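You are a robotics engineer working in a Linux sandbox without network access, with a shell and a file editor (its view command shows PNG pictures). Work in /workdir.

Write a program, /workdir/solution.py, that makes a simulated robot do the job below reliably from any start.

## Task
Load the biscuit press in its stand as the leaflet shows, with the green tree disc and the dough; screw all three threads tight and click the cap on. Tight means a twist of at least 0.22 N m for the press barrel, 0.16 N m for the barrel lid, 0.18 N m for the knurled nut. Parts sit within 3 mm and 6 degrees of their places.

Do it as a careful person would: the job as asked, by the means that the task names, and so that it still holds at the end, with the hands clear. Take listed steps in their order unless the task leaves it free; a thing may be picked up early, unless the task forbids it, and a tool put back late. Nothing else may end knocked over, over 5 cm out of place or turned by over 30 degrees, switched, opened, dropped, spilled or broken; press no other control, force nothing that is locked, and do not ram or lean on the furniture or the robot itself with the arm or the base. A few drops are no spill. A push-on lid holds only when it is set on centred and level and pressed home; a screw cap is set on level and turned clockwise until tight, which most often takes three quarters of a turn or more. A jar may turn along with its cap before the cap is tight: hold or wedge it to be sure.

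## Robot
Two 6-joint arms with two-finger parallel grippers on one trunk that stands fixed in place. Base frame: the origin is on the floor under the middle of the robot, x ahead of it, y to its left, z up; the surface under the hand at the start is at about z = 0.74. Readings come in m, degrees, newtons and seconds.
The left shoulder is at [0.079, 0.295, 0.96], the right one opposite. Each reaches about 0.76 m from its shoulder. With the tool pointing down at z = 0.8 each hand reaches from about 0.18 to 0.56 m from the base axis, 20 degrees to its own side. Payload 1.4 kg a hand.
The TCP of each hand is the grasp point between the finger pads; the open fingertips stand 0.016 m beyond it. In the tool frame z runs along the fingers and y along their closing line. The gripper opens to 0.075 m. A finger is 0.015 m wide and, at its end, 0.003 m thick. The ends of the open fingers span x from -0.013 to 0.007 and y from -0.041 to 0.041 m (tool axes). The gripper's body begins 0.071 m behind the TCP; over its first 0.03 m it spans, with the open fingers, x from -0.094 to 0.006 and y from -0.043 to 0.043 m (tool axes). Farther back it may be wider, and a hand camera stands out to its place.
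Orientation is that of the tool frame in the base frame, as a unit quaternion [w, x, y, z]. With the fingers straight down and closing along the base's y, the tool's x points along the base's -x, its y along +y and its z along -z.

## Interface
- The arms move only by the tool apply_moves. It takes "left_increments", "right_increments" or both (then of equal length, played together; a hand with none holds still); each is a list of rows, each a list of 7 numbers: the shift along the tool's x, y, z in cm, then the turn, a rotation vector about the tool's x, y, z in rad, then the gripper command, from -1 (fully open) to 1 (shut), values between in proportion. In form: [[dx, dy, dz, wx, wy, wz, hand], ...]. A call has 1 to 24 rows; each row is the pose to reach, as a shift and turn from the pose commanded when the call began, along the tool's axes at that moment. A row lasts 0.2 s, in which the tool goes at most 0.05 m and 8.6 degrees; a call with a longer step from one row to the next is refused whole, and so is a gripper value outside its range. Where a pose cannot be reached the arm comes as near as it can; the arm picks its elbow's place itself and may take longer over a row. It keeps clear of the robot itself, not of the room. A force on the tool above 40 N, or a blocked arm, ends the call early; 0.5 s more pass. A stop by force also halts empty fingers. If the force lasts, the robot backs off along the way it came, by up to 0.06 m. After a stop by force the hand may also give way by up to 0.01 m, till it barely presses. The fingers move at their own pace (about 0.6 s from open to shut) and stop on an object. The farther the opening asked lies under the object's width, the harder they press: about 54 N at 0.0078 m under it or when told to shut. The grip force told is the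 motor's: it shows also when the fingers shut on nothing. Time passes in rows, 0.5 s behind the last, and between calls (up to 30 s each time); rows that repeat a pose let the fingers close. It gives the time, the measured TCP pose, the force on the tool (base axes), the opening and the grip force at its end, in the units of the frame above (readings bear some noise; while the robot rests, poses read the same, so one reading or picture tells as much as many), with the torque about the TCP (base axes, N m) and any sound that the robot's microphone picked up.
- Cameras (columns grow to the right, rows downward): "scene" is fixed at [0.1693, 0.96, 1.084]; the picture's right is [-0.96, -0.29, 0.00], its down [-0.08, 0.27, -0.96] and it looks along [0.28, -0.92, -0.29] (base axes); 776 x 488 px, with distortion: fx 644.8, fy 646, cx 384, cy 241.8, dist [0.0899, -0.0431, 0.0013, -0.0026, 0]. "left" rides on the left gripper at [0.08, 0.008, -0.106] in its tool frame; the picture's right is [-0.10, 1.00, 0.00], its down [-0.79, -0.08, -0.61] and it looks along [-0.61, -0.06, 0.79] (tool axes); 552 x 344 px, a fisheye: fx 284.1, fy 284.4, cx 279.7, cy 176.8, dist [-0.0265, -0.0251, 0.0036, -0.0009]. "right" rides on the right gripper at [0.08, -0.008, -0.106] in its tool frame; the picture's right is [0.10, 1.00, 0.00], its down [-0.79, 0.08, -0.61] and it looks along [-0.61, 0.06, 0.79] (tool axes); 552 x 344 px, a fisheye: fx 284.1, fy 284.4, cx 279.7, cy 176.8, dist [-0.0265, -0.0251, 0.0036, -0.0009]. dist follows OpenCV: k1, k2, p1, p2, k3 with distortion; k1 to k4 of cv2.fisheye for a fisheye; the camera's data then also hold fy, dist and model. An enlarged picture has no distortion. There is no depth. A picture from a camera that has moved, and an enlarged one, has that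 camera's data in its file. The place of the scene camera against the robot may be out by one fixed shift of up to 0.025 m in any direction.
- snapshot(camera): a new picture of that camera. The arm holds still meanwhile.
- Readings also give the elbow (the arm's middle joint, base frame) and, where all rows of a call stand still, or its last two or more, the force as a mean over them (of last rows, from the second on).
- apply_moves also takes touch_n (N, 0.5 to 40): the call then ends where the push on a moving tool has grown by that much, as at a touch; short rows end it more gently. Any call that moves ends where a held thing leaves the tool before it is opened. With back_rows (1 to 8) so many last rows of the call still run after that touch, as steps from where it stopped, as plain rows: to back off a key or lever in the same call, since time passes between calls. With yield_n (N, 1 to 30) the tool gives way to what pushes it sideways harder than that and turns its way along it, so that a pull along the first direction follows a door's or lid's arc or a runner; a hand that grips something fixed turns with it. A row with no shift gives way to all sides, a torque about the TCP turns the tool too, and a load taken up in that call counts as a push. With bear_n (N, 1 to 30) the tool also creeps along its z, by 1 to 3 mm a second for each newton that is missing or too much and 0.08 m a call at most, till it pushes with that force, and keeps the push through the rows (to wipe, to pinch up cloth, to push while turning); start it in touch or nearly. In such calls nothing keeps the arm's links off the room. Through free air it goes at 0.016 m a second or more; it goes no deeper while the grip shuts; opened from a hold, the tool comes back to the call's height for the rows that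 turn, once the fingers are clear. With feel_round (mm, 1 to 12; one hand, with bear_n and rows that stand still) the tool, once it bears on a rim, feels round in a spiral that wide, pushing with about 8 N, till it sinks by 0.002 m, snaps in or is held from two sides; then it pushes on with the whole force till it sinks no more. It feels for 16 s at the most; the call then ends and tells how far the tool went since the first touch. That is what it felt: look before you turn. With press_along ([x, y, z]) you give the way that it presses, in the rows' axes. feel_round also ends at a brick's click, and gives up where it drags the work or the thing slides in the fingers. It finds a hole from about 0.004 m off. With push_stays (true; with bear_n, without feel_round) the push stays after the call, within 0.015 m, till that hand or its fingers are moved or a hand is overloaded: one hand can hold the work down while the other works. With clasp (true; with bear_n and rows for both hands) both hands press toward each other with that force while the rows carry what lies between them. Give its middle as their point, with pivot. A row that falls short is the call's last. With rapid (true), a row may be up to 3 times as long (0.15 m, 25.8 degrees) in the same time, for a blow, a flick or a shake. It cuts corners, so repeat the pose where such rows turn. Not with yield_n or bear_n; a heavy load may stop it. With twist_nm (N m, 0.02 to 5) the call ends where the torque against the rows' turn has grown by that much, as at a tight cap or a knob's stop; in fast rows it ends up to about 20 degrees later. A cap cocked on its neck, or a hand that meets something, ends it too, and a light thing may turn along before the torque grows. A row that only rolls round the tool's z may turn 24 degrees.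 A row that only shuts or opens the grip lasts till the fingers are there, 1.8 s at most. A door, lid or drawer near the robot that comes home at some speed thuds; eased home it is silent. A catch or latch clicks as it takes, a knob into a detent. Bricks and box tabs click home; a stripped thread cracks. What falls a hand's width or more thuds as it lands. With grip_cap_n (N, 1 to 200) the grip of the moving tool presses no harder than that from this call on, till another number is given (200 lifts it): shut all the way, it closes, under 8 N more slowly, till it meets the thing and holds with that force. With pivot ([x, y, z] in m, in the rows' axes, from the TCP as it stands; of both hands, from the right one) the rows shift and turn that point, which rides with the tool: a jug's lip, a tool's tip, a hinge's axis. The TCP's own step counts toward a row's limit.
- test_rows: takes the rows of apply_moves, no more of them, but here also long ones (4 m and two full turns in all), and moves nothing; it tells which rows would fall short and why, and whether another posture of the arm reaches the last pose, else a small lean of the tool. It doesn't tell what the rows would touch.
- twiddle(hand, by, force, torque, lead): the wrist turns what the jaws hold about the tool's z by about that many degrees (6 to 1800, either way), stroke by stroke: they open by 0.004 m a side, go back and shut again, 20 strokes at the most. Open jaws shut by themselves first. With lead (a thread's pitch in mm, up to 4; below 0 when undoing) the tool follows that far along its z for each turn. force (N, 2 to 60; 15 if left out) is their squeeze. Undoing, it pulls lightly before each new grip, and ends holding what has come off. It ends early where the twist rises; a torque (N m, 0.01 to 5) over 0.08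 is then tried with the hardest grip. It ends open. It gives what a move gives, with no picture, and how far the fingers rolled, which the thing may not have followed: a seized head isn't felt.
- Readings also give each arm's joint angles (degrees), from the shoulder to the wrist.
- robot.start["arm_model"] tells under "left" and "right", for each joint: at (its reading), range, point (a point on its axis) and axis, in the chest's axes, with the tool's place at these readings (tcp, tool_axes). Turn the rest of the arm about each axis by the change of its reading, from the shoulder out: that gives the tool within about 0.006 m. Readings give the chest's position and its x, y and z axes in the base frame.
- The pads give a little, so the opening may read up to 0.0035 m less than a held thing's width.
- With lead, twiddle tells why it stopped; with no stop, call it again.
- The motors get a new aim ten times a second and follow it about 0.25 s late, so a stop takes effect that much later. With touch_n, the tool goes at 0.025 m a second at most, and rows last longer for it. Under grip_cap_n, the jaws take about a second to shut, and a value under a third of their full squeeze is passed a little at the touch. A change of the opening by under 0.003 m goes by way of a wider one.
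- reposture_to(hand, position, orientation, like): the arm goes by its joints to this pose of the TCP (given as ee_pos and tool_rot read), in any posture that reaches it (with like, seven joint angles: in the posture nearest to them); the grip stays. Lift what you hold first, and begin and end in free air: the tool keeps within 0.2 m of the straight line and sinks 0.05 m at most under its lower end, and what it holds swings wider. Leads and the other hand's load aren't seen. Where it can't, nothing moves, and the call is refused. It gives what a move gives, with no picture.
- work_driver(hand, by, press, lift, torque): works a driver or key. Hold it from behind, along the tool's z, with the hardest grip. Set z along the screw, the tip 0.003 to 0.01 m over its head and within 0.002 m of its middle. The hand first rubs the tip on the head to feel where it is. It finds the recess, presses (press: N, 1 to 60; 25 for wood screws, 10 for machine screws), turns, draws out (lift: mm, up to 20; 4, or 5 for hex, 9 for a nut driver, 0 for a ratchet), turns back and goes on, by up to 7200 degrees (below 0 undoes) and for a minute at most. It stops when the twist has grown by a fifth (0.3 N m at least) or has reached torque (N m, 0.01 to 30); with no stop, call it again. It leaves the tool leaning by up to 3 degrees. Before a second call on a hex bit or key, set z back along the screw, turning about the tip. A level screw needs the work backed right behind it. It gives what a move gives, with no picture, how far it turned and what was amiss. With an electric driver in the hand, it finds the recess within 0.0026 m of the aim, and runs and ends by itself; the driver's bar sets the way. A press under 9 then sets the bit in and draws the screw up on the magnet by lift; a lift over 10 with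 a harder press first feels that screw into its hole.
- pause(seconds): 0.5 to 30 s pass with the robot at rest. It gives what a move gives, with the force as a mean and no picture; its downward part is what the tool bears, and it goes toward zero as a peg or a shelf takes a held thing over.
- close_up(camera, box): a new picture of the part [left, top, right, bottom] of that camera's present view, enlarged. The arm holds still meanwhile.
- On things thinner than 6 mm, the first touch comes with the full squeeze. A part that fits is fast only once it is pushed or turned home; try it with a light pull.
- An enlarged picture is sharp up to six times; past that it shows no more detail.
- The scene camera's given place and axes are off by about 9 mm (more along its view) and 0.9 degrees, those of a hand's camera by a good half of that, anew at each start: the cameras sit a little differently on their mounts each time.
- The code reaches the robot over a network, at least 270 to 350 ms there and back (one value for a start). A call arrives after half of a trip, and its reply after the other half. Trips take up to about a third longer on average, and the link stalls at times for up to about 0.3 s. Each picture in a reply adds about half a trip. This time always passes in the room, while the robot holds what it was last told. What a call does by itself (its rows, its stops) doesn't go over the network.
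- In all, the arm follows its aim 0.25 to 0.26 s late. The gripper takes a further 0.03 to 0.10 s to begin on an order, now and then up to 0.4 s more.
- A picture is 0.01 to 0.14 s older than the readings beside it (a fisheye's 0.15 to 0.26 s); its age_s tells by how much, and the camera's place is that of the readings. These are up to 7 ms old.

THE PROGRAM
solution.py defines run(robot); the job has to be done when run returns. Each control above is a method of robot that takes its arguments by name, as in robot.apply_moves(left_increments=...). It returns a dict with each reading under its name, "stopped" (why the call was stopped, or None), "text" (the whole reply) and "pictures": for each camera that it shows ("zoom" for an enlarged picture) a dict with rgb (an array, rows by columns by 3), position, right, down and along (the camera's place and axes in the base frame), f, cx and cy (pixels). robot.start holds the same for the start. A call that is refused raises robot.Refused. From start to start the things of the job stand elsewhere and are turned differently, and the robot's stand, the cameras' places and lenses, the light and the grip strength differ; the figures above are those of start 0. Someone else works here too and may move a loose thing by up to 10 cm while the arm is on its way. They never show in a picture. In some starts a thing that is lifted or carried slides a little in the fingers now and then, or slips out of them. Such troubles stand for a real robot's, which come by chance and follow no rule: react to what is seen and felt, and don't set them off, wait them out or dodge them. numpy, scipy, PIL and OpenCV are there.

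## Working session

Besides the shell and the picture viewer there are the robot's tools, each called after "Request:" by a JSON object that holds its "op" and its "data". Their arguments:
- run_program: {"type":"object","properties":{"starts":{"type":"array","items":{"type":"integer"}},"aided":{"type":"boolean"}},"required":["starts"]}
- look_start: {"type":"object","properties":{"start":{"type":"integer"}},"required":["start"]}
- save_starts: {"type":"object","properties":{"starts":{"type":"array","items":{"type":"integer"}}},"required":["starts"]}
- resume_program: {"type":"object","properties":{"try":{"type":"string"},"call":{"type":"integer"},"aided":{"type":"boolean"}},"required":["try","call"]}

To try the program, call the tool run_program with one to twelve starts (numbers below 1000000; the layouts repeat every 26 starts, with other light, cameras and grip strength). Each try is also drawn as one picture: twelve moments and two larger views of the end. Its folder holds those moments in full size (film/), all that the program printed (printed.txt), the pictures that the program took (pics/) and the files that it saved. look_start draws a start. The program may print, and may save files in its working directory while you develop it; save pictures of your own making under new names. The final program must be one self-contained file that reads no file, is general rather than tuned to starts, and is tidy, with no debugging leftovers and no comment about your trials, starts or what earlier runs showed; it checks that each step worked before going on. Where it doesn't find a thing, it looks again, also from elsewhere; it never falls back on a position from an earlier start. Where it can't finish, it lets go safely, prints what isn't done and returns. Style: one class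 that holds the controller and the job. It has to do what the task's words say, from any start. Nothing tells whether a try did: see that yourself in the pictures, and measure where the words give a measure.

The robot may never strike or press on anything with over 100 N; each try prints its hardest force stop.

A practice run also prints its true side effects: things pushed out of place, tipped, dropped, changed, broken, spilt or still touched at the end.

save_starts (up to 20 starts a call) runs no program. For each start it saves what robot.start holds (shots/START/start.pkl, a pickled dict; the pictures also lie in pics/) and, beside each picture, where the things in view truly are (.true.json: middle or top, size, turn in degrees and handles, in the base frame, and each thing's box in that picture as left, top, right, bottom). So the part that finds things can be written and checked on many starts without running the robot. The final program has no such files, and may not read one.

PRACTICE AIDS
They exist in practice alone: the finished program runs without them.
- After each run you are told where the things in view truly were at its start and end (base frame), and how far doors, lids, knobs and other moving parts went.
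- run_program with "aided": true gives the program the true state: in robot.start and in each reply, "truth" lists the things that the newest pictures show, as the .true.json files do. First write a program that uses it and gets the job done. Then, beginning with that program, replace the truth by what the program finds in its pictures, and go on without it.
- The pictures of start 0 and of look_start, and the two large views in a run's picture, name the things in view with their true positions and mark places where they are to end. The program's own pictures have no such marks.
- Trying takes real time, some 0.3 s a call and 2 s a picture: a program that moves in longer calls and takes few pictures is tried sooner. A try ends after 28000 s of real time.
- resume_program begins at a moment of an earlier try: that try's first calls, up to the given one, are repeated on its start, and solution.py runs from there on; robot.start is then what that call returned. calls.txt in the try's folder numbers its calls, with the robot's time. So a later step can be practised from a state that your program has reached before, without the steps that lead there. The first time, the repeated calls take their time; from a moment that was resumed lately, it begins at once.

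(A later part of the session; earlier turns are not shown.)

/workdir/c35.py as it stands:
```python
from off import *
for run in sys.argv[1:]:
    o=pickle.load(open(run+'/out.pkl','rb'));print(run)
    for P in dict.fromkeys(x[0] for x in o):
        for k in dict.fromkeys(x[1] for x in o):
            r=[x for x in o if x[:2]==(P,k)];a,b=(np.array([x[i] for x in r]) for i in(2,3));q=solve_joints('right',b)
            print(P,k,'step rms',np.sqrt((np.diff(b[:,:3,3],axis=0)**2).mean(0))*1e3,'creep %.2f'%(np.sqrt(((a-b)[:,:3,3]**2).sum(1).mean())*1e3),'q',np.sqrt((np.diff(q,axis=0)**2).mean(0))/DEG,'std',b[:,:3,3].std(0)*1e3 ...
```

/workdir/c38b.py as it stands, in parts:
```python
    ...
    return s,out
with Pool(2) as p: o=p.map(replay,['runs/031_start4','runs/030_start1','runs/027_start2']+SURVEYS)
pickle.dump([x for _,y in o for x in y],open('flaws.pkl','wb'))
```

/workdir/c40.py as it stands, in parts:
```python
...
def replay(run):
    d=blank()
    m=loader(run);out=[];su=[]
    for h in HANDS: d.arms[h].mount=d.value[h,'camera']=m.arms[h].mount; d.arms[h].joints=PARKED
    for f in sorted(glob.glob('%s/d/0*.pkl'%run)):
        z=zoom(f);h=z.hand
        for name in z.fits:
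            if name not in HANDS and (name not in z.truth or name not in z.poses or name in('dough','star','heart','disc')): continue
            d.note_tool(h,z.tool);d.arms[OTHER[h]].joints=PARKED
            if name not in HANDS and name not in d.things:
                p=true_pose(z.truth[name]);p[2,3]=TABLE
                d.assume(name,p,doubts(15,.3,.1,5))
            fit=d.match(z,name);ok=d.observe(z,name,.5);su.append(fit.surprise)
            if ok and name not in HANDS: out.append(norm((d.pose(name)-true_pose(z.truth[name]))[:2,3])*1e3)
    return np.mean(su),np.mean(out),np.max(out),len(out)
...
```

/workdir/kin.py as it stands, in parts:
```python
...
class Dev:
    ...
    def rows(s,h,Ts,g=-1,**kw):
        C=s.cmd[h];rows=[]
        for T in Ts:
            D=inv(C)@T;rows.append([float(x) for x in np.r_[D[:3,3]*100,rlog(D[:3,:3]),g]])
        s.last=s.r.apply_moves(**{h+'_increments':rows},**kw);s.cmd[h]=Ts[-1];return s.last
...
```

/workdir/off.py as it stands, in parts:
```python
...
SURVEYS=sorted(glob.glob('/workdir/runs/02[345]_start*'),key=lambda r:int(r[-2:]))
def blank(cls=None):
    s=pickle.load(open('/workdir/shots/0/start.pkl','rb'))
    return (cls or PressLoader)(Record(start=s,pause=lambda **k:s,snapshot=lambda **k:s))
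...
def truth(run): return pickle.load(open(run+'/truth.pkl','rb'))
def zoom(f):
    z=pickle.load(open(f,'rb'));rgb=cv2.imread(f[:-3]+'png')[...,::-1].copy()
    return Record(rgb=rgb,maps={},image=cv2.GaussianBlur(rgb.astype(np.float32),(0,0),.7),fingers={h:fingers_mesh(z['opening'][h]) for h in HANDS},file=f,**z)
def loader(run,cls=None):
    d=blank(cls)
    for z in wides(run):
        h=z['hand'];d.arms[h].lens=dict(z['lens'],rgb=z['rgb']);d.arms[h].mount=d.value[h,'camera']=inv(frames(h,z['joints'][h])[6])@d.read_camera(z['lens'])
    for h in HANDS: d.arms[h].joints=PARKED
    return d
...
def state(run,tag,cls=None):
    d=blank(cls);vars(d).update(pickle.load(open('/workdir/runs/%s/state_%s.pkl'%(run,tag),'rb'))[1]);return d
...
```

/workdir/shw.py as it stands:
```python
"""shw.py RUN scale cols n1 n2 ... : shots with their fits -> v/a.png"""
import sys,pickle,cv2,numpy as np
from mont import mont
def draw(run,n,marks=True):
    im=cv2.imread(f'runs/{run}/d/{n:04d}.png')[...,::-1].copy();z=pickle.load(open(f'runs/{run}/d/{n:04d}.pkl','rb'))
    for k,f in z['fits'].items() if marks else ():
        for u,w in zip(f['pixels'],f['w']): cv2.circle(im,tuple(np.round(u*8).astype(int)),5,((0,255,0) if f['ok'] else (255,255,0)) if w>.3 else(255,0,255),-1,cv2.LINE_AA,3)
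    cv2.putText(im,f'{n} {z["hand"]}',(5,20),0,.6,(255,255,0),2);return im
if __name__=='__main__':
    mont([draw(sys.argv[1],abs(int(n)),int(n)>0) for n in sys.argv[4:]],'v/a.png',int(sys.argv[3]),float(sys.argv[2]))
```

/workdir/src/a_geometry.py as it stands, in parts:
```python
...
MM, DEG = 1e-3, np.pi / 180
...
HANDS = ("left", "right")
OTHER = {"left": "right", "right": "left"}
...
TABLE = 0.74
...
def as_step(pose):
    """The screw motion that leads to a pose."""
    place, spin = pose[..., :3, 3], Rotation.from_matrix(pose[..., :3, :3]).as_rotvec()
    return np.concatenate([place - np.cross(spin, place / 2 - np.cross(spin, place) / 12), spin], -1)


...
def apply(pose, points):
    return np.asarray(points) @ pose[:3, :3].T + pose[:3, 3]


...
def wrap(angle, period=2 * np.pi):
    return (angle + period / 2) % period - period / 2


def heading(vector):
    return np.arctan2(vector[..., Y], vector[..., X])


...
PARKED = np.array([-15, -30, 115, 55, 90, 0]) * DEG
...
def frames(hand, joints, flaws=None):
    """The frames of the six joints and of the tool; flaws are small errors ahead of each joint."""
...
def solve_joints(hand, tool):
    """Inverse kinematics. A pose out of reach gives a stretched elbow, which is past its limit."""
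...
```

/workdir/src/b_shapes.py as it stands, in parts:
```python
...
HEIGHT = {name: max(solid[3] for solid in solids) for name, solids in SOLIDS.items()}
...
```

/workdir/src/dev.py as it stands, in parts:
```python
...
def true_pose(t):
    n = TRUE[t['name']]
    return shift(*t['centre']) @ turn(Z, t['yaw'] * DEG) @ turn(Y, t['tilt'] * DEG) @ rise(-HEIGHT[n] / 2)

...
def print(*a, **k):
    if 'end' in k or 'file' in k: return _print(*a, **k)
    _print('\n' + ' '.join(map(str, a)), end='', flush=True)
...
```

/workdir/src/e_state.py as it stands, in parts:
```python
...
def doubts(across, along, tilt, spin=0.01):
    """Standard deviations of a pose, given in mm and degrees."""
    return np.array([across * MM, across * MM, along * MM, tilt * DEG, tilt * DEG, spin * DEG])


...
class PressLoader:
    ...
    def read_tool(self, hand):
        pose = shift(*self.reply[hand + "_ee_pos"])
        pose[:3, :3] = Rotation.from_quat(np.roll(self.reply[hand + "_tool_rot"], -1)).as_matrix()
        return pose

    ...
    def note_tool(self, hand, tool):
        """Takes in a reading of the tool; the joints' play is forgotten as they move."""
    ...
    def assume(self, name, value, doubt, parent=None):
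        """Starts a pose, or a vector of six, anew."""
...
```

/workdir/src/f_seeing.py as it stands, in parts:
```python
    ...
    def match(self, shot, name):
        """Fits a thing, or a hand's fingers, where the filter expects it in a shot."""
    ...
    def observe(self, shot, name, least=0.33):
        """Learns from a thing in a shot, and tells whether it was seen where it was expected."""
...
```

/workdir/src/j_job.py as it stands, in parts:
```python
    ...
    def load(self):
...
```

```bash
cd /workdir; ./lg | sed -n 1,135p
```

```text
   #7l left 0.75/1/2.7
   #9l left 0.79/1/0.6
   #11 wide left stand ring disc barrel dough plunger lid bar nut cap
   #12l stand 0.73/0/1.6 stand 0.73/0/1.6
   #14l stand 0.74/8/3.0
   #16l stand 0.82/10/8.0
   #18l stand 0.79/3/2.4
   #20l stand 0.70/3/1.7
   #22 wide left ring disc barrel dough plunger lid bar nut cap
   #23l nut 0.65/0/0.8
   #24l cap 0.70/0/0.8
   #25l plunger 0.66/0/0.9
   #26l barrel 0.57/0/1.9
   #29 wide left ring disc dough lid bar
   #30l heart 0.86/0/0.2
   #31l disc 0.87/0/0.5
   #32l lid 0.80/0/2.8
   #33l dough 0.89/0/0.6
   #37 wide left ring bar
   #38l ring 0.63/2/0.8
   #42r right 0.73/2/3.6
   #44r right 0.79/1/0.1
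   #46 retook 1 sway [ 0.6 -0.1  0.1 -0.1  0.3 -0. ]
   #48r stand 0.78/0/1.0 stand 0.78/0/1.0
   #49 retook 1 sway [ 1.8  0.7 -0.1 -0.1  0.1  0. ]
   #51r stand 0.82/3/2.9
   #53r stand 0.81/2/1.4
   #55r stand 0.79/4/2.8
   #57 wide right bar
   #58r star 0.71/0/0.7
   #59r bar 0.66/3/0.8
   #61 wide right
   #63 wide right
== checkpoint ring call 64 time 109.4 real 129
   #66r ring 0.67/1/1.8
   #67 wide right
PICK ring right cost 3.2 pitch 35 at [251.4  -27.51 740.02] tilt 0 
   #68 retook 1 sway [ 2.2  1.  -0.6 -0.2  0.2  0.1]
   #70r ring 0.64/1/1.6
   #72 retook 1 sway [ 2.2  0.8 -0.6 -0.1  0.2  0.1]
   #74r ring 0.71/4/1.3 s0.9
   width 0.0552 54.1
== checkpoint ring_held call 78 time 133.0 real 153
   #80 retook 1 sway [ 1.8 -0.2  0.3 -0.   0.2 -0. ]
   #82r stand 0.81/1/0.8 ring 0.57/1/3.2
   #83l stand 0.70/1/0.6 ring 0.59/0/0.4 s2.8 s1.4
   #85 retook 1 sway [ 1.6 -0.2 -0.1 -0.1  0.2  0.1]
   #87r stand 0.40/0/0.4 ring 0.65/0/0.2
   #88l stand 0.71/0/0.0 MISS-ring 0.15/0/0.5 s0.9
   #90r stand 0.40/0/0.2 ring 0.64/0/0.2
   #91l stand 0.70/0/0.3 MISS-ring 0.15/0/0.2 s0.9
LOWER ring stand False [-0.4  0.7  8.9] [2.2 2.2 5.6] lean 0.6 grip [-2.4  0.   0.6 -0.4 -0.3  0. ] [-0.6, -0.5, 2.5]
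   #96r stand 0.38/1/0.6 ring 0.65/0/0.1
   #97l stand 0.71/1/0.2 MISS-ring 0.30/3/1.1
   #99l stand 0.45/2/1.2
   #100r stand 0.37/0/0.0 ring 0.66/0/0.2
   #101l stand 0.53/3/1.0 MISS-ring 0.24/0/0.4
LOWER ring stand False [0.2 0.6 7.3] [1.7 2.4 5.5] lean 0.5 grip [-2.5  0.1  0.8 -0.4 -0.4  0. ] [0.3, 0.6, 2.9]
   #104 retook 1 sway [ 1.5  0.1 -0.2 -0.1  0.2 -0. ]
   #106r stand 0.39/0/0.4 ring 0.66/0/0.2
   #107l stand 0.57/2/0.7 MISS-ring 0.28/0/0.4
   #109l stand 0.39/0/0.5
   #110r stand 0.38/0/0.1 ring 0.59/0/0.3
   #111l stand 0.48/6/0.8 MISS-ring 0.29/4/2.1 s1.7 s0.3
LOWER ring stand False [ 0.6 -0.6  8.2] [3.1 0.8 5.3] lean 0.5 grip [-2.4  0.1  0.8 -0.4 -0.4  0. ] [-0.8, 0.3, 0.8]
   #117r stand 0.41/0/0.3 ring 0.64/0/0.3
   #118l stand 0.57/2/0.3 ring 0.36/4/1.5 s1.2
   #120r stand 0.39/2/0.6 ring 0.63/1/0.9
   #121l stand 0.62/0/0.3 MISS-ring 0.21/0/0.5
LOWER ring stand False [-0.4  1.2  8.9] [1.4 0.8 5.8] lean 0.2 grip [-2.1  0.  -0.1 -0.4 -0.4  0.1] [-4.5, -2.4, 2.7]
Trying again: the ring catches on the stand.
== checkpoint ring_held call 125 time 198.4 real 255
   #128r stand 0.80/2/0.5 ring 0.58/0/0.9
   #129l stand 0.59/2/0.6 ring 0.61/0/1.1 s1.8 s0.9
   #132r stand 0.40/0/0.3 ring 0.65/0/0.1
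   #133l stand 0.60/2/0.4 MISS-ring 0.19/0/0.6 s1.6 s1.2 s4.1
   #137r stand 0.41/0/0.2 ring 0.61/0/0.3
   #138l stand 0.59/2/0.5 MISS-ring 0.19/0/0.4 s2.6 s3.4 s1.8
   #142r stand 0.39/0/0.1 ring 0.63/0/0.2
   #143l stand 0.58/1/0.3 MISS-ring 0.18/0/0.6
LOWER ring stand False [ 0.2 -0.3  9.2] [3.9 2.4 5.2] lean 0.8 grip [-2.6  0.   1.  -0.3 -0.4  0.1] [0.6, 1.0, 1.4]
   #146 retook 1 sway [ 1.3 -0.8 -0.1  0.1  0.2  0.1]
   #148r stand 0.41/2/0.8 ring 0.64/0/0.1
   #149l stand 0.61/2/0.4 ring 0.46/4/1.6 s1.3
LOWER ring stand False [-0.1  0.2  7.7] [0.8 1.3 5.5] lean 0.1 grip [-2.3 -0.   0.1 -0.3 -0.5  0.1] [0.5, -0.5, 5.2]
   #153 retook 1 sway [ 1.5 -0.1  0.1 -0.   0.1 -0.1]
   #155r stand 0.41/0/0.3 ring 0.67/0/0.9
   #156l stand 0.67/2/0.6 MISS-ring 0.31/4/2.7
   #158l stand 0.43/1/1.3
   #159r stand 0.38/0/0.1 ring 0.60/0/0.1
   #160l stand 0.47/1/0.4 MISS-ring 0.22/0/0.3 s1.9 s2.8 s1.9
   #163 retook 1 sway [ 1.9 -0.2  0.4 -0.2  0.2 -0. ]
   #165r stand 0.41/1/0.8 ring 0.63/0/0.0
   #166l stand 0.47/0/0.3 MISS-ring 0.22/0/0.6
LOWER ring stand False [ 0.6 -0.6  9.6] [ 2.8 -0.4  5.9] lean 0.3 grip [-2.5  0.   0.7 -0.3 -0.4  0.1] [-0.6, 0.9, 2.1]
   #169 retook 1 sway [ 1.2  1.  -0.  -0.1  0.1 -0.1]
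   #171r stand 0.41/3/0.8 ring 0.65/0/0.1
   #172l stand 0.45/1/0.6 MISS-ring 0.21/1/0.5
   #174l stand 0.63/2/1.2
   #175r stand 0.42/1/0.1 ring 0.63/0/0.1
   #176l stand 0.66/1/0.2 ring 0.58/1/0.9 s2.5 s1.0
LOWER ring stand False [-1.  -1.8  7.7] [ 1.1 -2.4  5.3] lean 0.3 grip [-2.4  0.   0.5 -0.4 -0.4  0.1] [-2.1, -2.4, 1.2]
Trying again: the ring catches on the stand.
== checkpoint ring_held call 182 time 280.6 real 373
   #185r MISS-stand 0.26/2/0.9 ring 0.57/0/0.3
   #186l stand 0.63/8/1.8 ring 0.57/4/2.7
   #188l stand 0.79/2/1.0
   #189r MISS-stand 0.29/1/0.8 ring 0.57/0/0.9
   #190l stand 0.74/0/0.1 ring 0.58/1/1.6 s1.6 s1.2
   #193r stand 0.37/0/0.4 ring 0.61/0/0.4
   #194l stand 0.74/1/0.3 ring 0.45/3/0.8 s2.2 s2.7 s2.8
   #198r stand 0.42/0/0.2 ring 0.69/1/1.0
   #199l stand 0.76/1/0.4 ring 0.52/1/1.9 s1.8 s0.5
   #201 retook 1 sway [ 1.6 -0.1 -0.2 -0.1  0.1  0. ]
   #203r stand 0.38/0/0.2 ring 0.63/0/0.7
   #204l stand 0.76/1/0.2 ring 0.59/1/0.7 s0.6
LOWER ring stand True [-0.4 -0.3  8. ] [-0.1  1.2  1.4] lean 0.1 grip [-2.2 -0.   0.1 -0.4 -0.4  0.1] [-2.3, -2.3, 0.8]
   #211l stand 0.73/1/0.3 ring 0.67/0/0.8
   #211 retook 1 sway [ 1.8  0.  -0.1 -0.   0.2  0.1]
   #213r stand 0.77/2/0.6 ring 0.66/0/0.4
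>> ring foot [-0.  -0.4 13.7] lean 0.3 yaw 0.3 stand [500.4  74.4] 48.0 TRUE [ 1.  0. 14.] -72.0 0 [0.499, 0.074] 48.0
== checkpoint disc call 213 time 323.9 real 436
   #217l disc 0.93/7/4.1
   #218 wide left
PICK disc right cost 3.6 pitch 35 at [282.01 238.15 758.26] tilt 0 
   #221 retook 1 sway [ 2.1  0.6 -0.4 -0.3  0.1  0. ]
   #223r disc 0.88/3/2.6
   #225 retook 1 sway [ 1.9  0.4 -0.6 -0.1  0.2  0.1]
   #227r disc 0.93/0/0.4 s3.2 s1.0
   width 0.0433 53.4
== checkpoint disc_held call 232 time 365.0 real 470
   #235r stand 0.82/2/0.7 ring 0.61/0/0.5 disc 0.74/1/2.3
   #236l stand 0.76/7/2.3 ring 0.65/0/1.1 disc 0.92/1/1.2 s3.2 s1.8 s1.6
   #240r stand 0.43/0/0.2 MISS-ring 0.10/0/0.1 disc 0.84/0/0.1
```

```bash
cd /workdir && export OMP_NUM_THREADS=1 OPENBLAS_NUM_THREADS=1; ./lq | grep -v retook | sed -n 30,100p; cat > c41.py <<'EOF'
from off import *
run,h=sys.argv[1:3]
for r in pickle.load(open('runs/%s/rows.pkl'%run,'rb')):
    if r['hand']!=h or r['n']>int(sys.argv[3]): continue
    for k in (1,2):
        f='runs/%s/d/%04d.pkl'%(run,r['n']+k)
        if glob.glob(f):
            z=pickle.load(open(f,'rb'))
            if z['hand']==h: print(r['n'],r['by'][:6].ljust(6),(as_step(inv(frames(h,r['q'])[6])@z['tool'])*U).round(1),'dq',((solve_joints(h,z['tool'])-r['q'])/DEG).round(2),'lag',((r['aims'][-1]-r['q'])/DEG).round(1),(r['q']/DEG).round(), (np.delete(r['reply'][h+'_joint angles'],2)-r['q']/DEG).round(1))
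            break
EOF
python3 c41.py 033_start4 right 130
```

```text
DOES NOT SIT
PICK disc left cost 4.3 pitch 35 at [499.7 72.95 767.54] tilt 4 
Trying again: the fingers missed the disc.
>> disc foot [-1.8 -1. 29.3] lean 3.8 yaw 0.2 stand [501.3 73.6] 47.9 TRUE [2. -2. 21.5] -102.0 15 [0.499, 0.074] 48.0
DOES NOT SIT
PICK disc right cost 4.1 pitch 35 at [500.64 72.1 769.12] tilt 3 
Trying again: the fingers missed the disc.
>> disc foot [-0.5 0.6 27.4] lean 4.1 yaw -2.6 stand [501.4 73.5] 47.9 TRUE [1. -2. 21.5] -100.0 15 [0.5, 0.074] 48.0
DOES NOT SIT
PICK disc left cost 4.4 pitch 35 at [500.19 73.26 767.41] tilt 4 
Trying again: the fingers missed the disc.
>> disc foot [-0.5 -2. 25.5] lean 3.7 yaw -0.5 stand [501.5 73.6] 47.9 TRUE [1. -1. 21.5] -100.0 15 [0.5, 0.074] 48.0
DOES NOT SIT
PICK disc left cost 4.6 pitch 35 at [502.56 71.44 765.64] tilt 4 
Trying again: the fingers missed the disc.
>> disc foot [-0.3 -0.7 27.4] lean 3.6 yaw -1.0 stand [501.5 73.6] 47.9 TRUE [1. -1. 21.5] -100.0 15 [0.5, 0.074] 48.0
DOES NOT SIT
PICK disc left cost 4.3 pitch 35 at [501.27 72.49 767.41] tilt 4 
Trying again: the fingers missed the disc.
>> disc foot [-0.1 -0.7 27.4] lean 3.2 yaw 0.5 stand [501.5 73.6] 47.9 TRUE [1. -2. 21.5] -101.0 15 [0.5, 0.074] 48.0
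DOES NOT SIT
Stopped: the disc could not be put in its place. Not done: disc, barrel, dough, plunger, lid, bar, nut, cap.

40 drive  [ 1.1 -0.1  0.5 -0.2  0.4  0. ] dq [-0.11  0.17 -0.05  0.29 -0.21 -0.09] lag [ 0.1  0.9 -1.   0.5  0.1  0.2] [33. -1. 98. 64. 91.  2.] [-0.1  0.  -0.1  0.1 -0.1 -0. ]
41 calibr [ 1.1 -0.1  0.  -0.   0.1  0.1] dq [-0.06 -0.15  0.23  0.01 -0.07  0.04] lag [ 0.2  0.5 -0.5  0.2  0.3  0.3] [33. -1. 97. 64. 91.  2.] [-0.   0.  -0.   0.   0.   0.1]
43 calibr [ 1.  -0.1 -0.  -0.1  0.1  0.1] dq [-0.05 -0.13  0.18  0.04 -0.08  0.01] lag [ 0.2  0.5 -0.6  0.2  0.3  0.3] [33. -1. 97. 64. 91.  2.] [ 0.   0.  -0.1  0.   0.   0. ]
46 drive  [ 0.6 -0.1  0.1 -0.1  0.3 -0. ] dq [-0.05  0.15 -0.18  0.31 -0.1  -0.08] lag [ 0.1  0.9 -0.9  0.5 -0.2 -0.5] [41. 22. 67. 71. 90.  1.] [ 0.   0.  -0.1 -0.   0.  -0. ]
49 drive  [ 1.8  0.7 -0.1 -0.1  0.1  0. ] dq [-0.15 -0.12  0.27  0.02  0.05 -0.13] lag [-0.1  0.3  0.9 -0.5 -0.1 -0.4] [ 33.  31.  75.  55.  80. -70.] [ 0.1 -0.   0.1 -0.1  0.  -0. ]
52 drive  [ 0.3 -0.2  0.1 -0.   0.1 -0. ] dq [-0.02  0.08 -0.08  0.14 -0.07 -0.09] lag [-0.1  0.5  0.1 -0.2 -0.1  0.4] [31. 39. 65. 59. 77. 24.] [ 0.   0.1 -0.1  0.   0.1 -0.1]
54 drive  [-0.1  0.4 -0.1 -0.   0.  -0. ] dq [-0.    0.07 -0.16  0.08 -0.01 -0.02] lag [ 0.2 -1.   0.7 -0.1  0.2  0.4] [45. 32. 73. 55. 99. 76.] [ 0.   0.  -0.1  0.1  0.1 -0. ]
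56 drive  [ 0.9 -0.1  0.2 -0.   0.1  0. ] dq [-0.04 -0.1   0.22 -0.02 -0.06 -0.  ] lag [-0.4 -0.6  0.2  0.6 -0.6 -0.4] [24. 11. 79. 73. 90.  4.] [ 0.  -0.1  0.   0.   0.  -0. ]
65 drive  [ 1.3 -0.3  0.2 -0.1  0.2  0.1] dq [-0.08 -0.1   0.2   0.08 -0.07 -0.01] lag [ 0.3  0.6  0.5 -0.2 -0.1 -0. ] [ 54.   9. 108.  58.  90.   3.] [-0.  -0.   0.  -0.   0.  -0.1]
68 drive  [ 2.2  1.  -0.6 -0.2  0.2  0.1] dq [-0.3   0.03  0.1   0.29  0.12 -0.4 ] lag [-0.2  0.5  0.6 -0.5 -0.5 -0.4] [ 39.  20. 119.  40.  55. -80.] [ 0.  -0.1  0.1 -0.  -0.  -0.1]
72 drive  [ 2.2  0.8 -0.6 -0.1  0.2  0.1] dq [-0.28  0.04  0.09  0.25  0.15 -0.34] lag [ 0.4  0.6  0.2 -0.3 -0.2  0.5] [ 41.  27. 123.  28.  55. -77.] [ 0.  -0.   0.1 -0.1  0.1  0.1]
85 drive  [ 1.6 -0.2 -0.1 -0.1  0.2  0.1] dq [-0.08 -0.13  0.38 -0.08 -0.17 -0.  ] lag [ 0.2  0.5  0.8 -0.8  0.2  0.2] [39. 58. 67. 23. 85. -4.] [-0.  -0.   0.   0.  -0.1  0. ]
89 drive  [ 1.3 -0.1 -0.2 -0.   0.2  0. ] dq [-0.03 -0.12  0.31 -0.03 -0.05 -0.  ] lag [ 0.3  0.6  0.8 -0.8  0.4  0.3] [39. 58. 67. 23. 85. -4.] [-0.   0.   0.   0.   0.   0.1]
94 drive  [ 1.3  0.1 -3.  -0.1  0.8  0.2] dq [-0.05 -0.15 -0.48  1.47 -0.1   0.03] lag [ 0.3  1.3  0.8 -0.7  0.4  0.2] [39. 58. 68. 22. 85. -4.] [-0.   0.  -0.1  0.1 -0.   0.1]
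95 drive  [ 1.   0.2  0.  -0.1  0.2  0.1] dq [-0.03  0.02  0.01  0.19 -0.14  0.05] lag [ 0.3 -1.2 -0.1 -0.2  0.2  0.2] [39. 58. 67. 23. 85. -4.] [-0.   0.1 -0.3  0.3 -0.   0. ]
104 drive  [ 1.5  0.1 -0.2 -0.1  0.2 -0. ] dq [-0.01 -0.12  0.31 -0.01 -0.08 -0.07] lag [ 0.3 -1.2 -0.4  0.2  0.3  0.2] [39. 58. 67. 23. 85. -3.] [ 0. -0. -0.  0.  0. -0.]
115 drive  [ 3.4  0.1 -2.9 -0.1  1.   0.1] dq [-0.07 -0.3   0.03  1.32 -0.09 -0.01] lag [ 0.2  1.3  0.9 -0.9  0.2  0.6] [38. 58. 67. 22. 85. -4.] [ 0.   0.  -0.1  0.1  0.  -0. ]
116 drive  [ 1.3 -0.3 -0.2 -0.   0.1 -0. ] dq [-0.05 -0.19  0.48 -0.21 -0.05 -0.05] lag [ 0.2 -1.2 -0.2 -0.4  0.2  0.3] [38. 58. 67. 24. 85. -4.] [ 0.  -0.1  0.1 -0.1  0.1  0. ]
119 drive  [ 1.5 -0.1 -0.1 -0.1  0.2 -0. ] dq [-0.05 -0.11  0.33 -0.05 -0.12 -0.08] lag [ 0.2  0.7  0.8 -0.7  0.1  0.1] [39. 58. 66. 24. 85. -3.] [-0.   0.1 -0.   0.  -0.1 -0.1]
126 drive  [ 1.3 -0.3 -0.  -0.   0.1  0.1] dq [-0.06 -0.14  0.4  -0.16 -0.06  0.02] lag [-0.1 -1.2  1.  -0.8  0.1  0.4] [38. 56. 65. 27. 85. -4.] [-0.  -0.   0.1 -0.1 -0.   0. ]
130 drive  [ 0.   1.9 -0.6 -0.   0.3  0.1] dq [ 0.19  0.05 -0.34  0.56  0.1   0.23] lag [ 0.4  0.9  0.  -0.1  0.4  0.6] [38. 57. 68. 23. 85. -4.] [ 0.  -0.1  0.1 -0.1  0.1  0.1]
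```

```bash
cd /workdir && export OMP_NUM_THREADS=1 OPENBLAS_NUM_THREADS=1; python3 c35.py runs/032_start4 | cut -c1-150; cat > c42.py <<'EOF'
from off import *
from multiprocessing import Pool
def replay(a):
    run,mode=a
    d=blank();su=[]
    m=(loader(run) if run[-11:-8] in('023','024','025') else state(run.split('/')[-1],'ring'))
    rows=pickle.load(open('%s/rows.pkl'%run,'rb'))
    for h in HANDS: d.arms[h].mount=d.value[h,'camera']=m.arms[h].mount; d.arms[h].joints=PARKED
    for f in sorted(glob.glob('%s/d/0*.pkl'%run)):
        n=int(f[-8:-4])
        if n>100: break
        z=zoom(f);h=z.hand
        d.reply=[r for r in rows if r['n']<n][-1]['reply']
        for name in z.fits:
            if name not in HANDS and (z.parent.get(name) is not None or name not in z.truth or name not in z.poses or name in('dough','star','heart','disc')): continue
            d.note_tool(h,d.read_tool(h) if mode else z.tool);d.note_tool(OTHER[h],d.read_tool(OTHER[h]))
            if name not in HANDS and name not in d.things:
                p=true_pose(z.truth[name]);p[2,3]=TABLE
                d.assume(name,p,doubts(.5,.3,.1,.4 if name=='stand' else 3))
            fit=d.match(z,name);ok=d.observe(z,name,.5)
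            if ok: su.append(fit.surprise)
    return np.mean(su)
R=['runs/033_start4','runs/031_start4','runs/030_start1','runs/027_start2']+SURVEYS
with Pool(2) as p:
    for mode in 0,1: o=np.array(p.map(replay,[(r,mode) for r in R]));print(o.round(1),o.mean())
EOF
python3 c42.py
```

```text
runs/032_start4
(0.35, -0.1, 0.95) A step rms [0.65 0.67 0.84] creep 0.82 q [0.17 0.15 0.22 0.3  0.14 0.09] std [0.54 0.63 0.78]
(0.35, -0.1, 0.95) B step rms [0.91 0.56 0.41] creep 0.24 q [0.12 0.17 0.15 0.19 0.17 0.12] std [0.55 0.41 0.44]
(0.35, -0.1, 0.95) C step rms [0.57 0.56 1.  ] creep 0.14 q [0.1  0.18 0.16 0.11 0.16 0.13] std [0.35 0.42 0.77]
(0.35, -0.1, 0.95) E step rms [0.69 0.49 1.04] creep 0.09 q [0.11 0.17 0.11 0.18 0.22 0.21] std [0.38 0.42 0.71]
(0.5, 0, 0.95) A step rms [0.7  0.97 2.17] creep 0.26 q [0.11 0.12 0.39 0.41 0.12 0.12] std [0.71 0.59 1.68]
(0.5, 0, 0.95) B step rms [0.59 0.93 1.12] creep 0.49 q [0.08 0.11 0.24 0.23 0.23 0.16] std [0.35 0.6  0.71]
(0.5, 0, 0.95) C step rms [0.69 1.   1.94] creep 0.16 q [0.04 0.12 0.38 0.25 0.22 0.07] std [0.41 0.7  1.22]
(0.5, 0, 0.95) E step rms [0.93 0.28 3.18] creep 0.31 q [0.05 0.23 0.44 0.38 0.14 0.14] std [0.66 0.21 1.74]
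(0.62, -0.08, 0.95) A step rms [0.95 0.54 2.81] creep 0.60 q [0.05 0.16 0.56 0.49 0.19 0.13] std [0.69 0.39 1.82]
(0.62, -0.08, 0.95) B step rms [0.34 0.61 1.64] creep 0.17 q [0.13 0.17 0.22 0.21 0.33 0.18] std [0.32 0.54 1.1 ]
(0.62, -0.08, 0.95) C step rms [0.93 0.59 2.21] creep 0.19 q [0.08 0.12 0.52 0.3  0.19 0.19] std [0.63 0.31 1.63]
(0.62, -0.08, 0.95) E step rms [0.86 0.65 1.98] creep 0.25 q [0.06 0.18 0.45 0.28 0.09 0.12] std [0.69 0.36 1.76]
[2.1 2.5 2.4 2.3 2.4 2.4 1.4 2.1 2.2 1.9 1.6 2.7 1.8 2.3 2.1 1.8 2.  2.6 2.7 2.3 2.6 2.3 1.9 2.3 2.4 2.3 2.  2.1 1.9 2.5] 2.2078248695895666
[2.1 2.7 2.6 2.3 2.3 2.4 1.3 1.9 2.1 2.  1.3 3.2 1.6 2.1 2.1 1.9 1.7 2.2 2.5 2.5 2.6 2.2 1.5 2.2 2.3 2.1 2.1 2.  1.5 2.4] 2.1177512881763176
```

```bash
cd /workdir && export OMP_NUM_THREADS=1 OPENBLAS_NUM_THREADS=1; cat > c43.py <<'EOF'
from off import *
run,name,a,b=sys.argv[1:5];out=[];h=None
for f in sorted(glob.glob('runs/%s/d/0*.pkl'%run)):
    n=int(f[-8:-4])
    if int(a)<=n<=int(b):
        z=pickle.load(open(f,'rb'));t=z['truth'];P=z['poses']
        if name not in P: continue
        h=z['parent'][name] if z['parent'][name] in HANDS else h
        out.append((n,z['hand'][0],'est',((apply(P[name],[0,0,HEIGHT[name]/2])-P['stand'][:3,3])*1e3).round(1),'true',(np.array(t[name]['centre'])-[*t['stand']['centre'][:2],.74])*1e3,'tilt',t[name]['tilt'],'yaw %.1f %.1f'%(wrap(heading(P[name][:,0])-heading(P['stand'][:,0]),np.pi/3)/DEG,wrap(t[name]['yaw']-t['stand']['yaw'],60)),t['stand']['centre'][:2]))
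for r in pickle.load(open('runs/%s/rows.pkl'%run,'rb')):
    if int(a)<=r['n']<=int(b) and r['hand']==h:
        T=frames(h,r['q'])[6];out.append((r['n'],'     ',r['by'],(T[:3,3]*1e3).round(1),'cmd',(frames(h,r['aims'][-1])[6][:3,3]*1e3).round(1),'lag',((r['aims'][-1]-r['q'])/DEG).round(1),r['reply'][h+'_force']))
for o in sorted(out,key=lambda o:o[0]): print(*o)
EOF
python3 c43.py 033_start4 ring 80 125;python3 c43.py 033_start4 ring 198 213; python3 c43.py 033_start4 disc 232 262; python3 shw.py 033_start4 0.7 4 82 83 90 91 203 204 240 241
```

```text
82 r est [ 4.2  2.  60.3] true [ 5.  2. 60.] tilt 1 yaw 0.2 0.0 [0.499, 0.074]
83 l est [ 4.4  2.2 60.2] true [ 5.  2. 60.] tilt 1 yaw 0.2 0.0 [0.499, 0.074]
84       drive [495.1  61.8 781.2] cmd [491.9  63.  774. ] lag [ 0.3  0.8  0.  -0.2  0.2  0.6] [-1.7, -2.4, 1.0]
85       drive [495.3  63.6 782.2] cmd [491.9  63.  774. ] lag [ 0.2  0.5  0.8 -0.8  0.2  0.2] [-0.5, -1.0, 0.6]
87 r est [-1.7 -0.8 33.6] true [ 1. -3. 34.] tilt 0 yaw -0.0 -1.0 [0.499, 0.074]
88 l est [-1.7 -0.8 33.6] true [ 1. -3. 34.] tilt 0 yaw -0.0 -1.0 [0.499, 0.074]
89       drive [495.7  63.4 782.9] cmd [492.1  62.9 774.2] lag [ 0.3  0.6  0.8 -0.8  0.4  0.3] [0.6, -0.2, 0.4]
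90 r est [-1.3 -0.8 34.4] true [ 1. -3. 35.] tilt 0 yaw 0.1 0.0 [0.499, 0.074]
91 l est [-1.3 -0.8 34.4] true [ 1. -3. 35.] tilt 0 yaw 0.1 0.0 [0.499, 0.074]
92       drive [495.8  64.  784.3] cmd [492.2  63.  774.3] lag [ 0.2  0.6  1.  -1.   0.4  0.3] [-1.2, -0.9, -0.1]
93       drive [497.4  63.8 780.8] cmd [493.1  61.7 767.6] lag [ 0.2  1.   0.9 -0.9  0.4  0.1] [-0.9, -0.4, 1.5]
94       drive [498.1  65.4 780.7] cmd [492.1  62.8 764.6] lag [ 0.3  1.3  0.8 -0.7  0.4  0.2] [-0.6, -0.5, 2.5]
95       drive [496.9  64.  783.1] cmd [499.1  68.9 795.2] lag [ 0.3 -1.2 -0.1 -0.2  0.2  0.2] [-2.3, -2.6, -1.8]
96 r est [-0.1  0.  34.2] true [ 2. -2. 34.] tilt 0 yaw 0.1 0.0 [0.499, 0.074]
97 l est [-0.1  0.  34.2] true [ 2. -2. 35.] tilt 0 yaw 0.1 0.0 [0.499, 0.074]
99 l est [-0.1  0.  34.2] true [ 2. -2. 35.] tilt 0 yaw 0.1 0.0 [0.499, 0.074]
100 r est [ 0.2  0.6 34.8] true [ 2. -2. 35.] tilt 0 yaw 0.1 0.0 [0.499, 0.074]
101 l est [ 0.2  0.6 34.8] true [ 3. -2. 35.] tilt 0 yaw 0.1 0.0 [0.499, 0.074]
102       drive [497.4  65.4 781.1] cmd [491.6  63.3 768.1] lag [ 0.3  1.   0.7 -0.3  0.3  0.4] [0.9, 0.0, 1.3]
103       drive [497.7  65.6 781.1] cmd [492.1  62.5 765. ] lag [ 0.2  1.2  1.  -0.9  0.3  0.4] [0.3, 0.6, 2.9]
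104       drive [496.6  63.5 782.3] cmd [499.3  68.3 795.7] lag [ 0.3 -1.2 -0.4  0.2  0.3  0.2] [-0.2, -0.6, -2.3]
106 r est [-0.6 -0.6 33.1] true [ 1. -3. 33.] tilt 0 yaw -0.1 0.0 [0.499, 0.074]
107 l est [-0.6 -0.6 33.1] true [ 1. -3. 33.] tilt 0 yaw -0.1 0.0 [0.499, 0.074]
109 l est [-0.6 -0.6 33.1] true [ 1. -2. 34.] tilt 0 yaw -0.1 0.0 [0.499, 0.074]
110 r est [-0.6 -0.5 33.8] true [ 1. -2. 34.] tilt 0 yaw -0.1 0.0 [0.499, 0.074]
111 l est [-0.6 -0.5 33.8] true [ 2. -2. 34.] tilt 0 yaw -0.1 0.0 [0.499, 0.074]
112       drive [496.   62.9 783.2] cmd [493.1  62.7 774.9] lag [ 0.2  0.6  0.6 -0.8  0.2  0.3] [0.3, -1.1, 0.4]
113       drive [496.9  62.9 784.2] cmd [493.1  62.7 774.9] lag [ 0.3  0.7  0.7 -0.8  0.3  0.3] [-2.5, -1.7, -0.2]
114       drive [498.   63.5 781. ] cmd [493.3  62.3 768.2] lag [ 0.3  0.9  1.1 -1.2  0.2  0.2] [-1.0, -1.0, 0.3]
115       drive [499.2  64.2 781.1] cmd [493.2  62.2 765.2] lag [ 0.2  1.3  0.9 -0.9  0.2  0.6] [-0.8, 0.3, 0.8]
116       drive [496.7  62.2 782.3] cmd [500.3  67.6 795.9] lag [ 0.2 -1.2 -0.2 -0.4  0.2  0.3] [-1.1, -0.5, -1.6]
117 r est [-0.2 -2.3 33.1] true [ 2. -4. 33.] tilt 1 yaw 0.2 0.0 [0.499, 0.074]
118 l est [-0.7 -3.2 34. ] true [ 2. -4. 33.] tilt 1 yaw 0.1 0.0 [0.499, 0.074]
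119       drive [497.   66.2 784.5] cmd [492.8  65.1 774.1] lag [ 0.2  0.7  0.8 -0.7  0.1  0.1] [-1.9, -1.7, -0.3]
120 r est [-0.4  1.2 36.4] true [ 3. -1. 36.] tilt 0 yaw -0.1 0.0 [0.499, 0.074]
121 l est [-0.4  1.3 36.4] true [ 3. -1. 36.] tilt 0 yaw -0.1 0.0 [0.499, 0.074]
122       drive [497.4  65.1 780.8] cmd [493.9  63.2 767.5] lag [ 0.1  1.   0.9 -1.2  0.2  0. ] [0.0, -0.8, 1.2]
123       drive [497.9  64.8 780.6] cmd [492.6  64.5 764.6] lag [ 0.2  1.4  0.9 -1.3 -0.3  0.5] [-4.5, -2.4, 2.7]
124       drive [496.9  63.8 785. ] cmd [498.4  68.8 795. ] lag [ 0.3 -1.2  0.6 -1.   0.   0.4] [2.3, 2.1, -1.6]
125       drive [495.5  64.3 803.9] cmd [497.2  67.5 815.3] lag [ 0.1 -0.8 -0.9  0.9 -0.1  0.2] [1.8, 1.2, -1.6]
198 r est [-2.3 -0.5 32.9] true [ 0. -2. 33.] tilt 0 yaw -0.1 0.0 [0.499, 0.074]
199 l est [-2.3 -0.5 33. ] true [ 0. -2. 33.] tilt 0 yaw -0.1 0.0 [0.499, 0.074]
200       drive [494.2  65.2 783.9] cmd [491.6  64.2 773.4] lag [ 0.1  0.9  0.5 -0.8  0.3  0.4] [-0.6, -0.7, 0.4]
201       drive [495.8  64.2 783.2] cmd [491.6  64.2 773.4] lag [ 0.3  0.8  0.6 -0.7  0.1  0.3] [-1.4, -1.0, 0.3]
203 r est [-0.7 -1.5 35.3] true [ 1. -3. 35.] tilt 0 yaw -0.1 0.0 [0.499, 0.074]
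204 l est [-0.6 -1.5 35.5] true [ 1. -3. 35.] tilt 0 yaw -0.1 0.0 [0.499, 0.074]
205       drive [495.1  64.3 782.6] cmd [491.5  64.2 773.5] lag [ 0.2  0.8  0.3 -0.4  0.2  0.4] [-4.2, -3.5, 1.1]
206       drive [495.5  64.5 780.6] cmd [491.7  63.8 767.2] lag [ 0.1  1.1  1.  -1.4 -0.1  0.4] [-3.2, -1.8, 0.7]
207       drive [495.5  65.7 776. ] cmd [491.4  64.1 764.2] lag [ 0.2  0.8  1.  -1.   0.3  0.3] [-2.3, -2.3, 0.8]
208       let_go [499.4  62.6 776.9] cmd [491.4  64.1 764.2] lag [ 0.6  0.9  0.9 -0.8 -0.1  0.5] [-1.1, -2.3, 1.2]
209       drive [489.4  47.5 844.2] cmd [485.6  45.2 845.2] lag [-0.  -0.9  1.3 -0.1 -0.2 -0.1] [3.0, 3.0, -0.8]
210       let_go [489.3  47.5 843.9] cmd [485.6  45.2 845.2] lag [-0.  -0.9  1.2  0.  -0.2 -0.1] [2.0, 1.7, -0.6]
211 l est [ 0.1 -0.1 22.8] true [ 1.  0. 23.] tilt 0 yaw 0.3 0.0 [0.499, 0.074]
213 r est [ 0.3 -0.3 22.7] true [ 1.  0. 23.] tilt 0 yaw 0.3 0.0 [0.499, 0.074]
232       drive [283.4 222.4 814. ] cmd [283.8 225.5 823.6] lag [ 0.1 -1.  -0.1 -0.1  0.2  0.3] [-1.4, -1.7, -1.5]
233       drive [499.   67.6 811.1] cmd [501.6  64.8 815. ] lag [-0.3 -1.1  1.5 -1.4  0.5  0.5] [0.3, 0.0, -0.3]
235 r est [ 1.8  1.9 63.1] true [ 3.  2. 63.] tilt 1 yaw 0.3 29.0 [0.499, 0.074]
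236 l est [ 2.4  2.4 62.6] true [ 3.  2. 63.] tilt 1 yaw 0.4 29.0 [0.499, 0.074]
237       drive [496.8  65.9 788.6] cmd [492.7  63.9 776.4] lag [ 0.2  1.1  0.4 -0.3  0.3  0.1] [1.0, -0.6, 0.5]
238       drive [497.1  64.6 787.6] cmd [492.7  63.9 776.4] lag [0.3 1.2 0.  0.  0.4 0.2] [-0.2, -1.3, 0.8]
239       drive [496.9  64.  784.3] cmd [492.7  63.9 776.4] lag [0.4 0.7 0.1 0.1 0.4 0.3] [-3.3, -2.7, 1.3]
240 r est [-0.2 -0.9 35.8] true [ 2. -4. 36.] tilt 0 yaw 0.0 29.0 [0.499, 0.074]
241 l est [-0.1 -0.9 35.8] true [ 2. -4. 36.] tilt 0 yaw 0.0 29.0 [0.499, 0.074]
242       drive [495.9  64.6 784.3] cmd [492.6  63.9 776.1] lag [ 0.2  0.7  0.2 -0.2  0.1  0.3] [-1.9, -2.8, 0.0]
243       let_go [496.7  64.9 784.2] cmd [492.1  64.2 774.9] lag [0.3 0.9 0.1 0.2 0.3 0.4] [0.1, -0.8, 1.0]
244       drive [482.2  51.5 848.8] cmd [479.1  51.8 852.5] lag [ 0.2 -0.9  0.7  0.1  0.1  0.4] [1.9, 0.7, -0.2]
245       let_go [481.   50.4 848.6] cmd [479.1  51.8 852.5] lag [ 0.3 -0.8  0.7 -0.3  0.1  0.3] [2.4, 1.7, -0.4]
246 l est [ 0.   0.  20.5] true [ 1. -1. 24.] tilt 15 yaw 0.0 29.0 [0.499, 0.074]
247 r est [ 0.   0.  20.5] true [ 1. -1. 24.] tilt 15 yaw 0.0 29.0 [0.499, 0.074]
249       drive [369.9 -37.8 915. ] cmd [365.5 -38.7 916.6] lag [ 0.3 -0.7  0.6  0.3 -0.  -0.1] [1.7, 1.1, 0.5]
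250 l est [ 1.3 -0.8 27.8] true [ 1. -1. 24.] tilt 15 yaw 0.2 29.0 [0.499, 0.074]
251 r est [ 0.5  0.4 29. ] true [ 1. -1. 24.] tilt 15 yaw 0.3 29.0 [0.499, 0.074]
253       drive [380.2 -30.  936.5] cmd [378.9 -28.  938.8] lag [ 0.4 -0.6  0.4 -0.5  0.2  0.4] [1.8, 0.6, 0.6]
254 l est [ 0.2 -1.4 28.5] true [ 1. -1. 24.] tilt 15 yaw -0.1 29.0 [0.499, 0.074]
255 r est [-1.1  0.4 30.8] true [ 1. -1. 24.] tilt 15 yaw 0.5 29.0 [0.499, 0.074]
256       drive [ 299.  -366.5 1057.8] cmd [ 296.  -365.4 1055.3] lag [-0.1 -0.4  0.6  0.3 -0.3 -0.3] [0.5, -0.3, 1.7]
258 l est [-1.2  0.3 30.9] true [ 1. -1. 24.] tilt 15 yaw -0.1 29.0 [0.499, 0.074]
262       drive [487.4  52.7 848. ] cmd [486.   53.4 841.1] lag [ 0.1  0.8 -0.1 -0.2 -0.3 -0.2] [-0.5, -1.0, -0.2]
```

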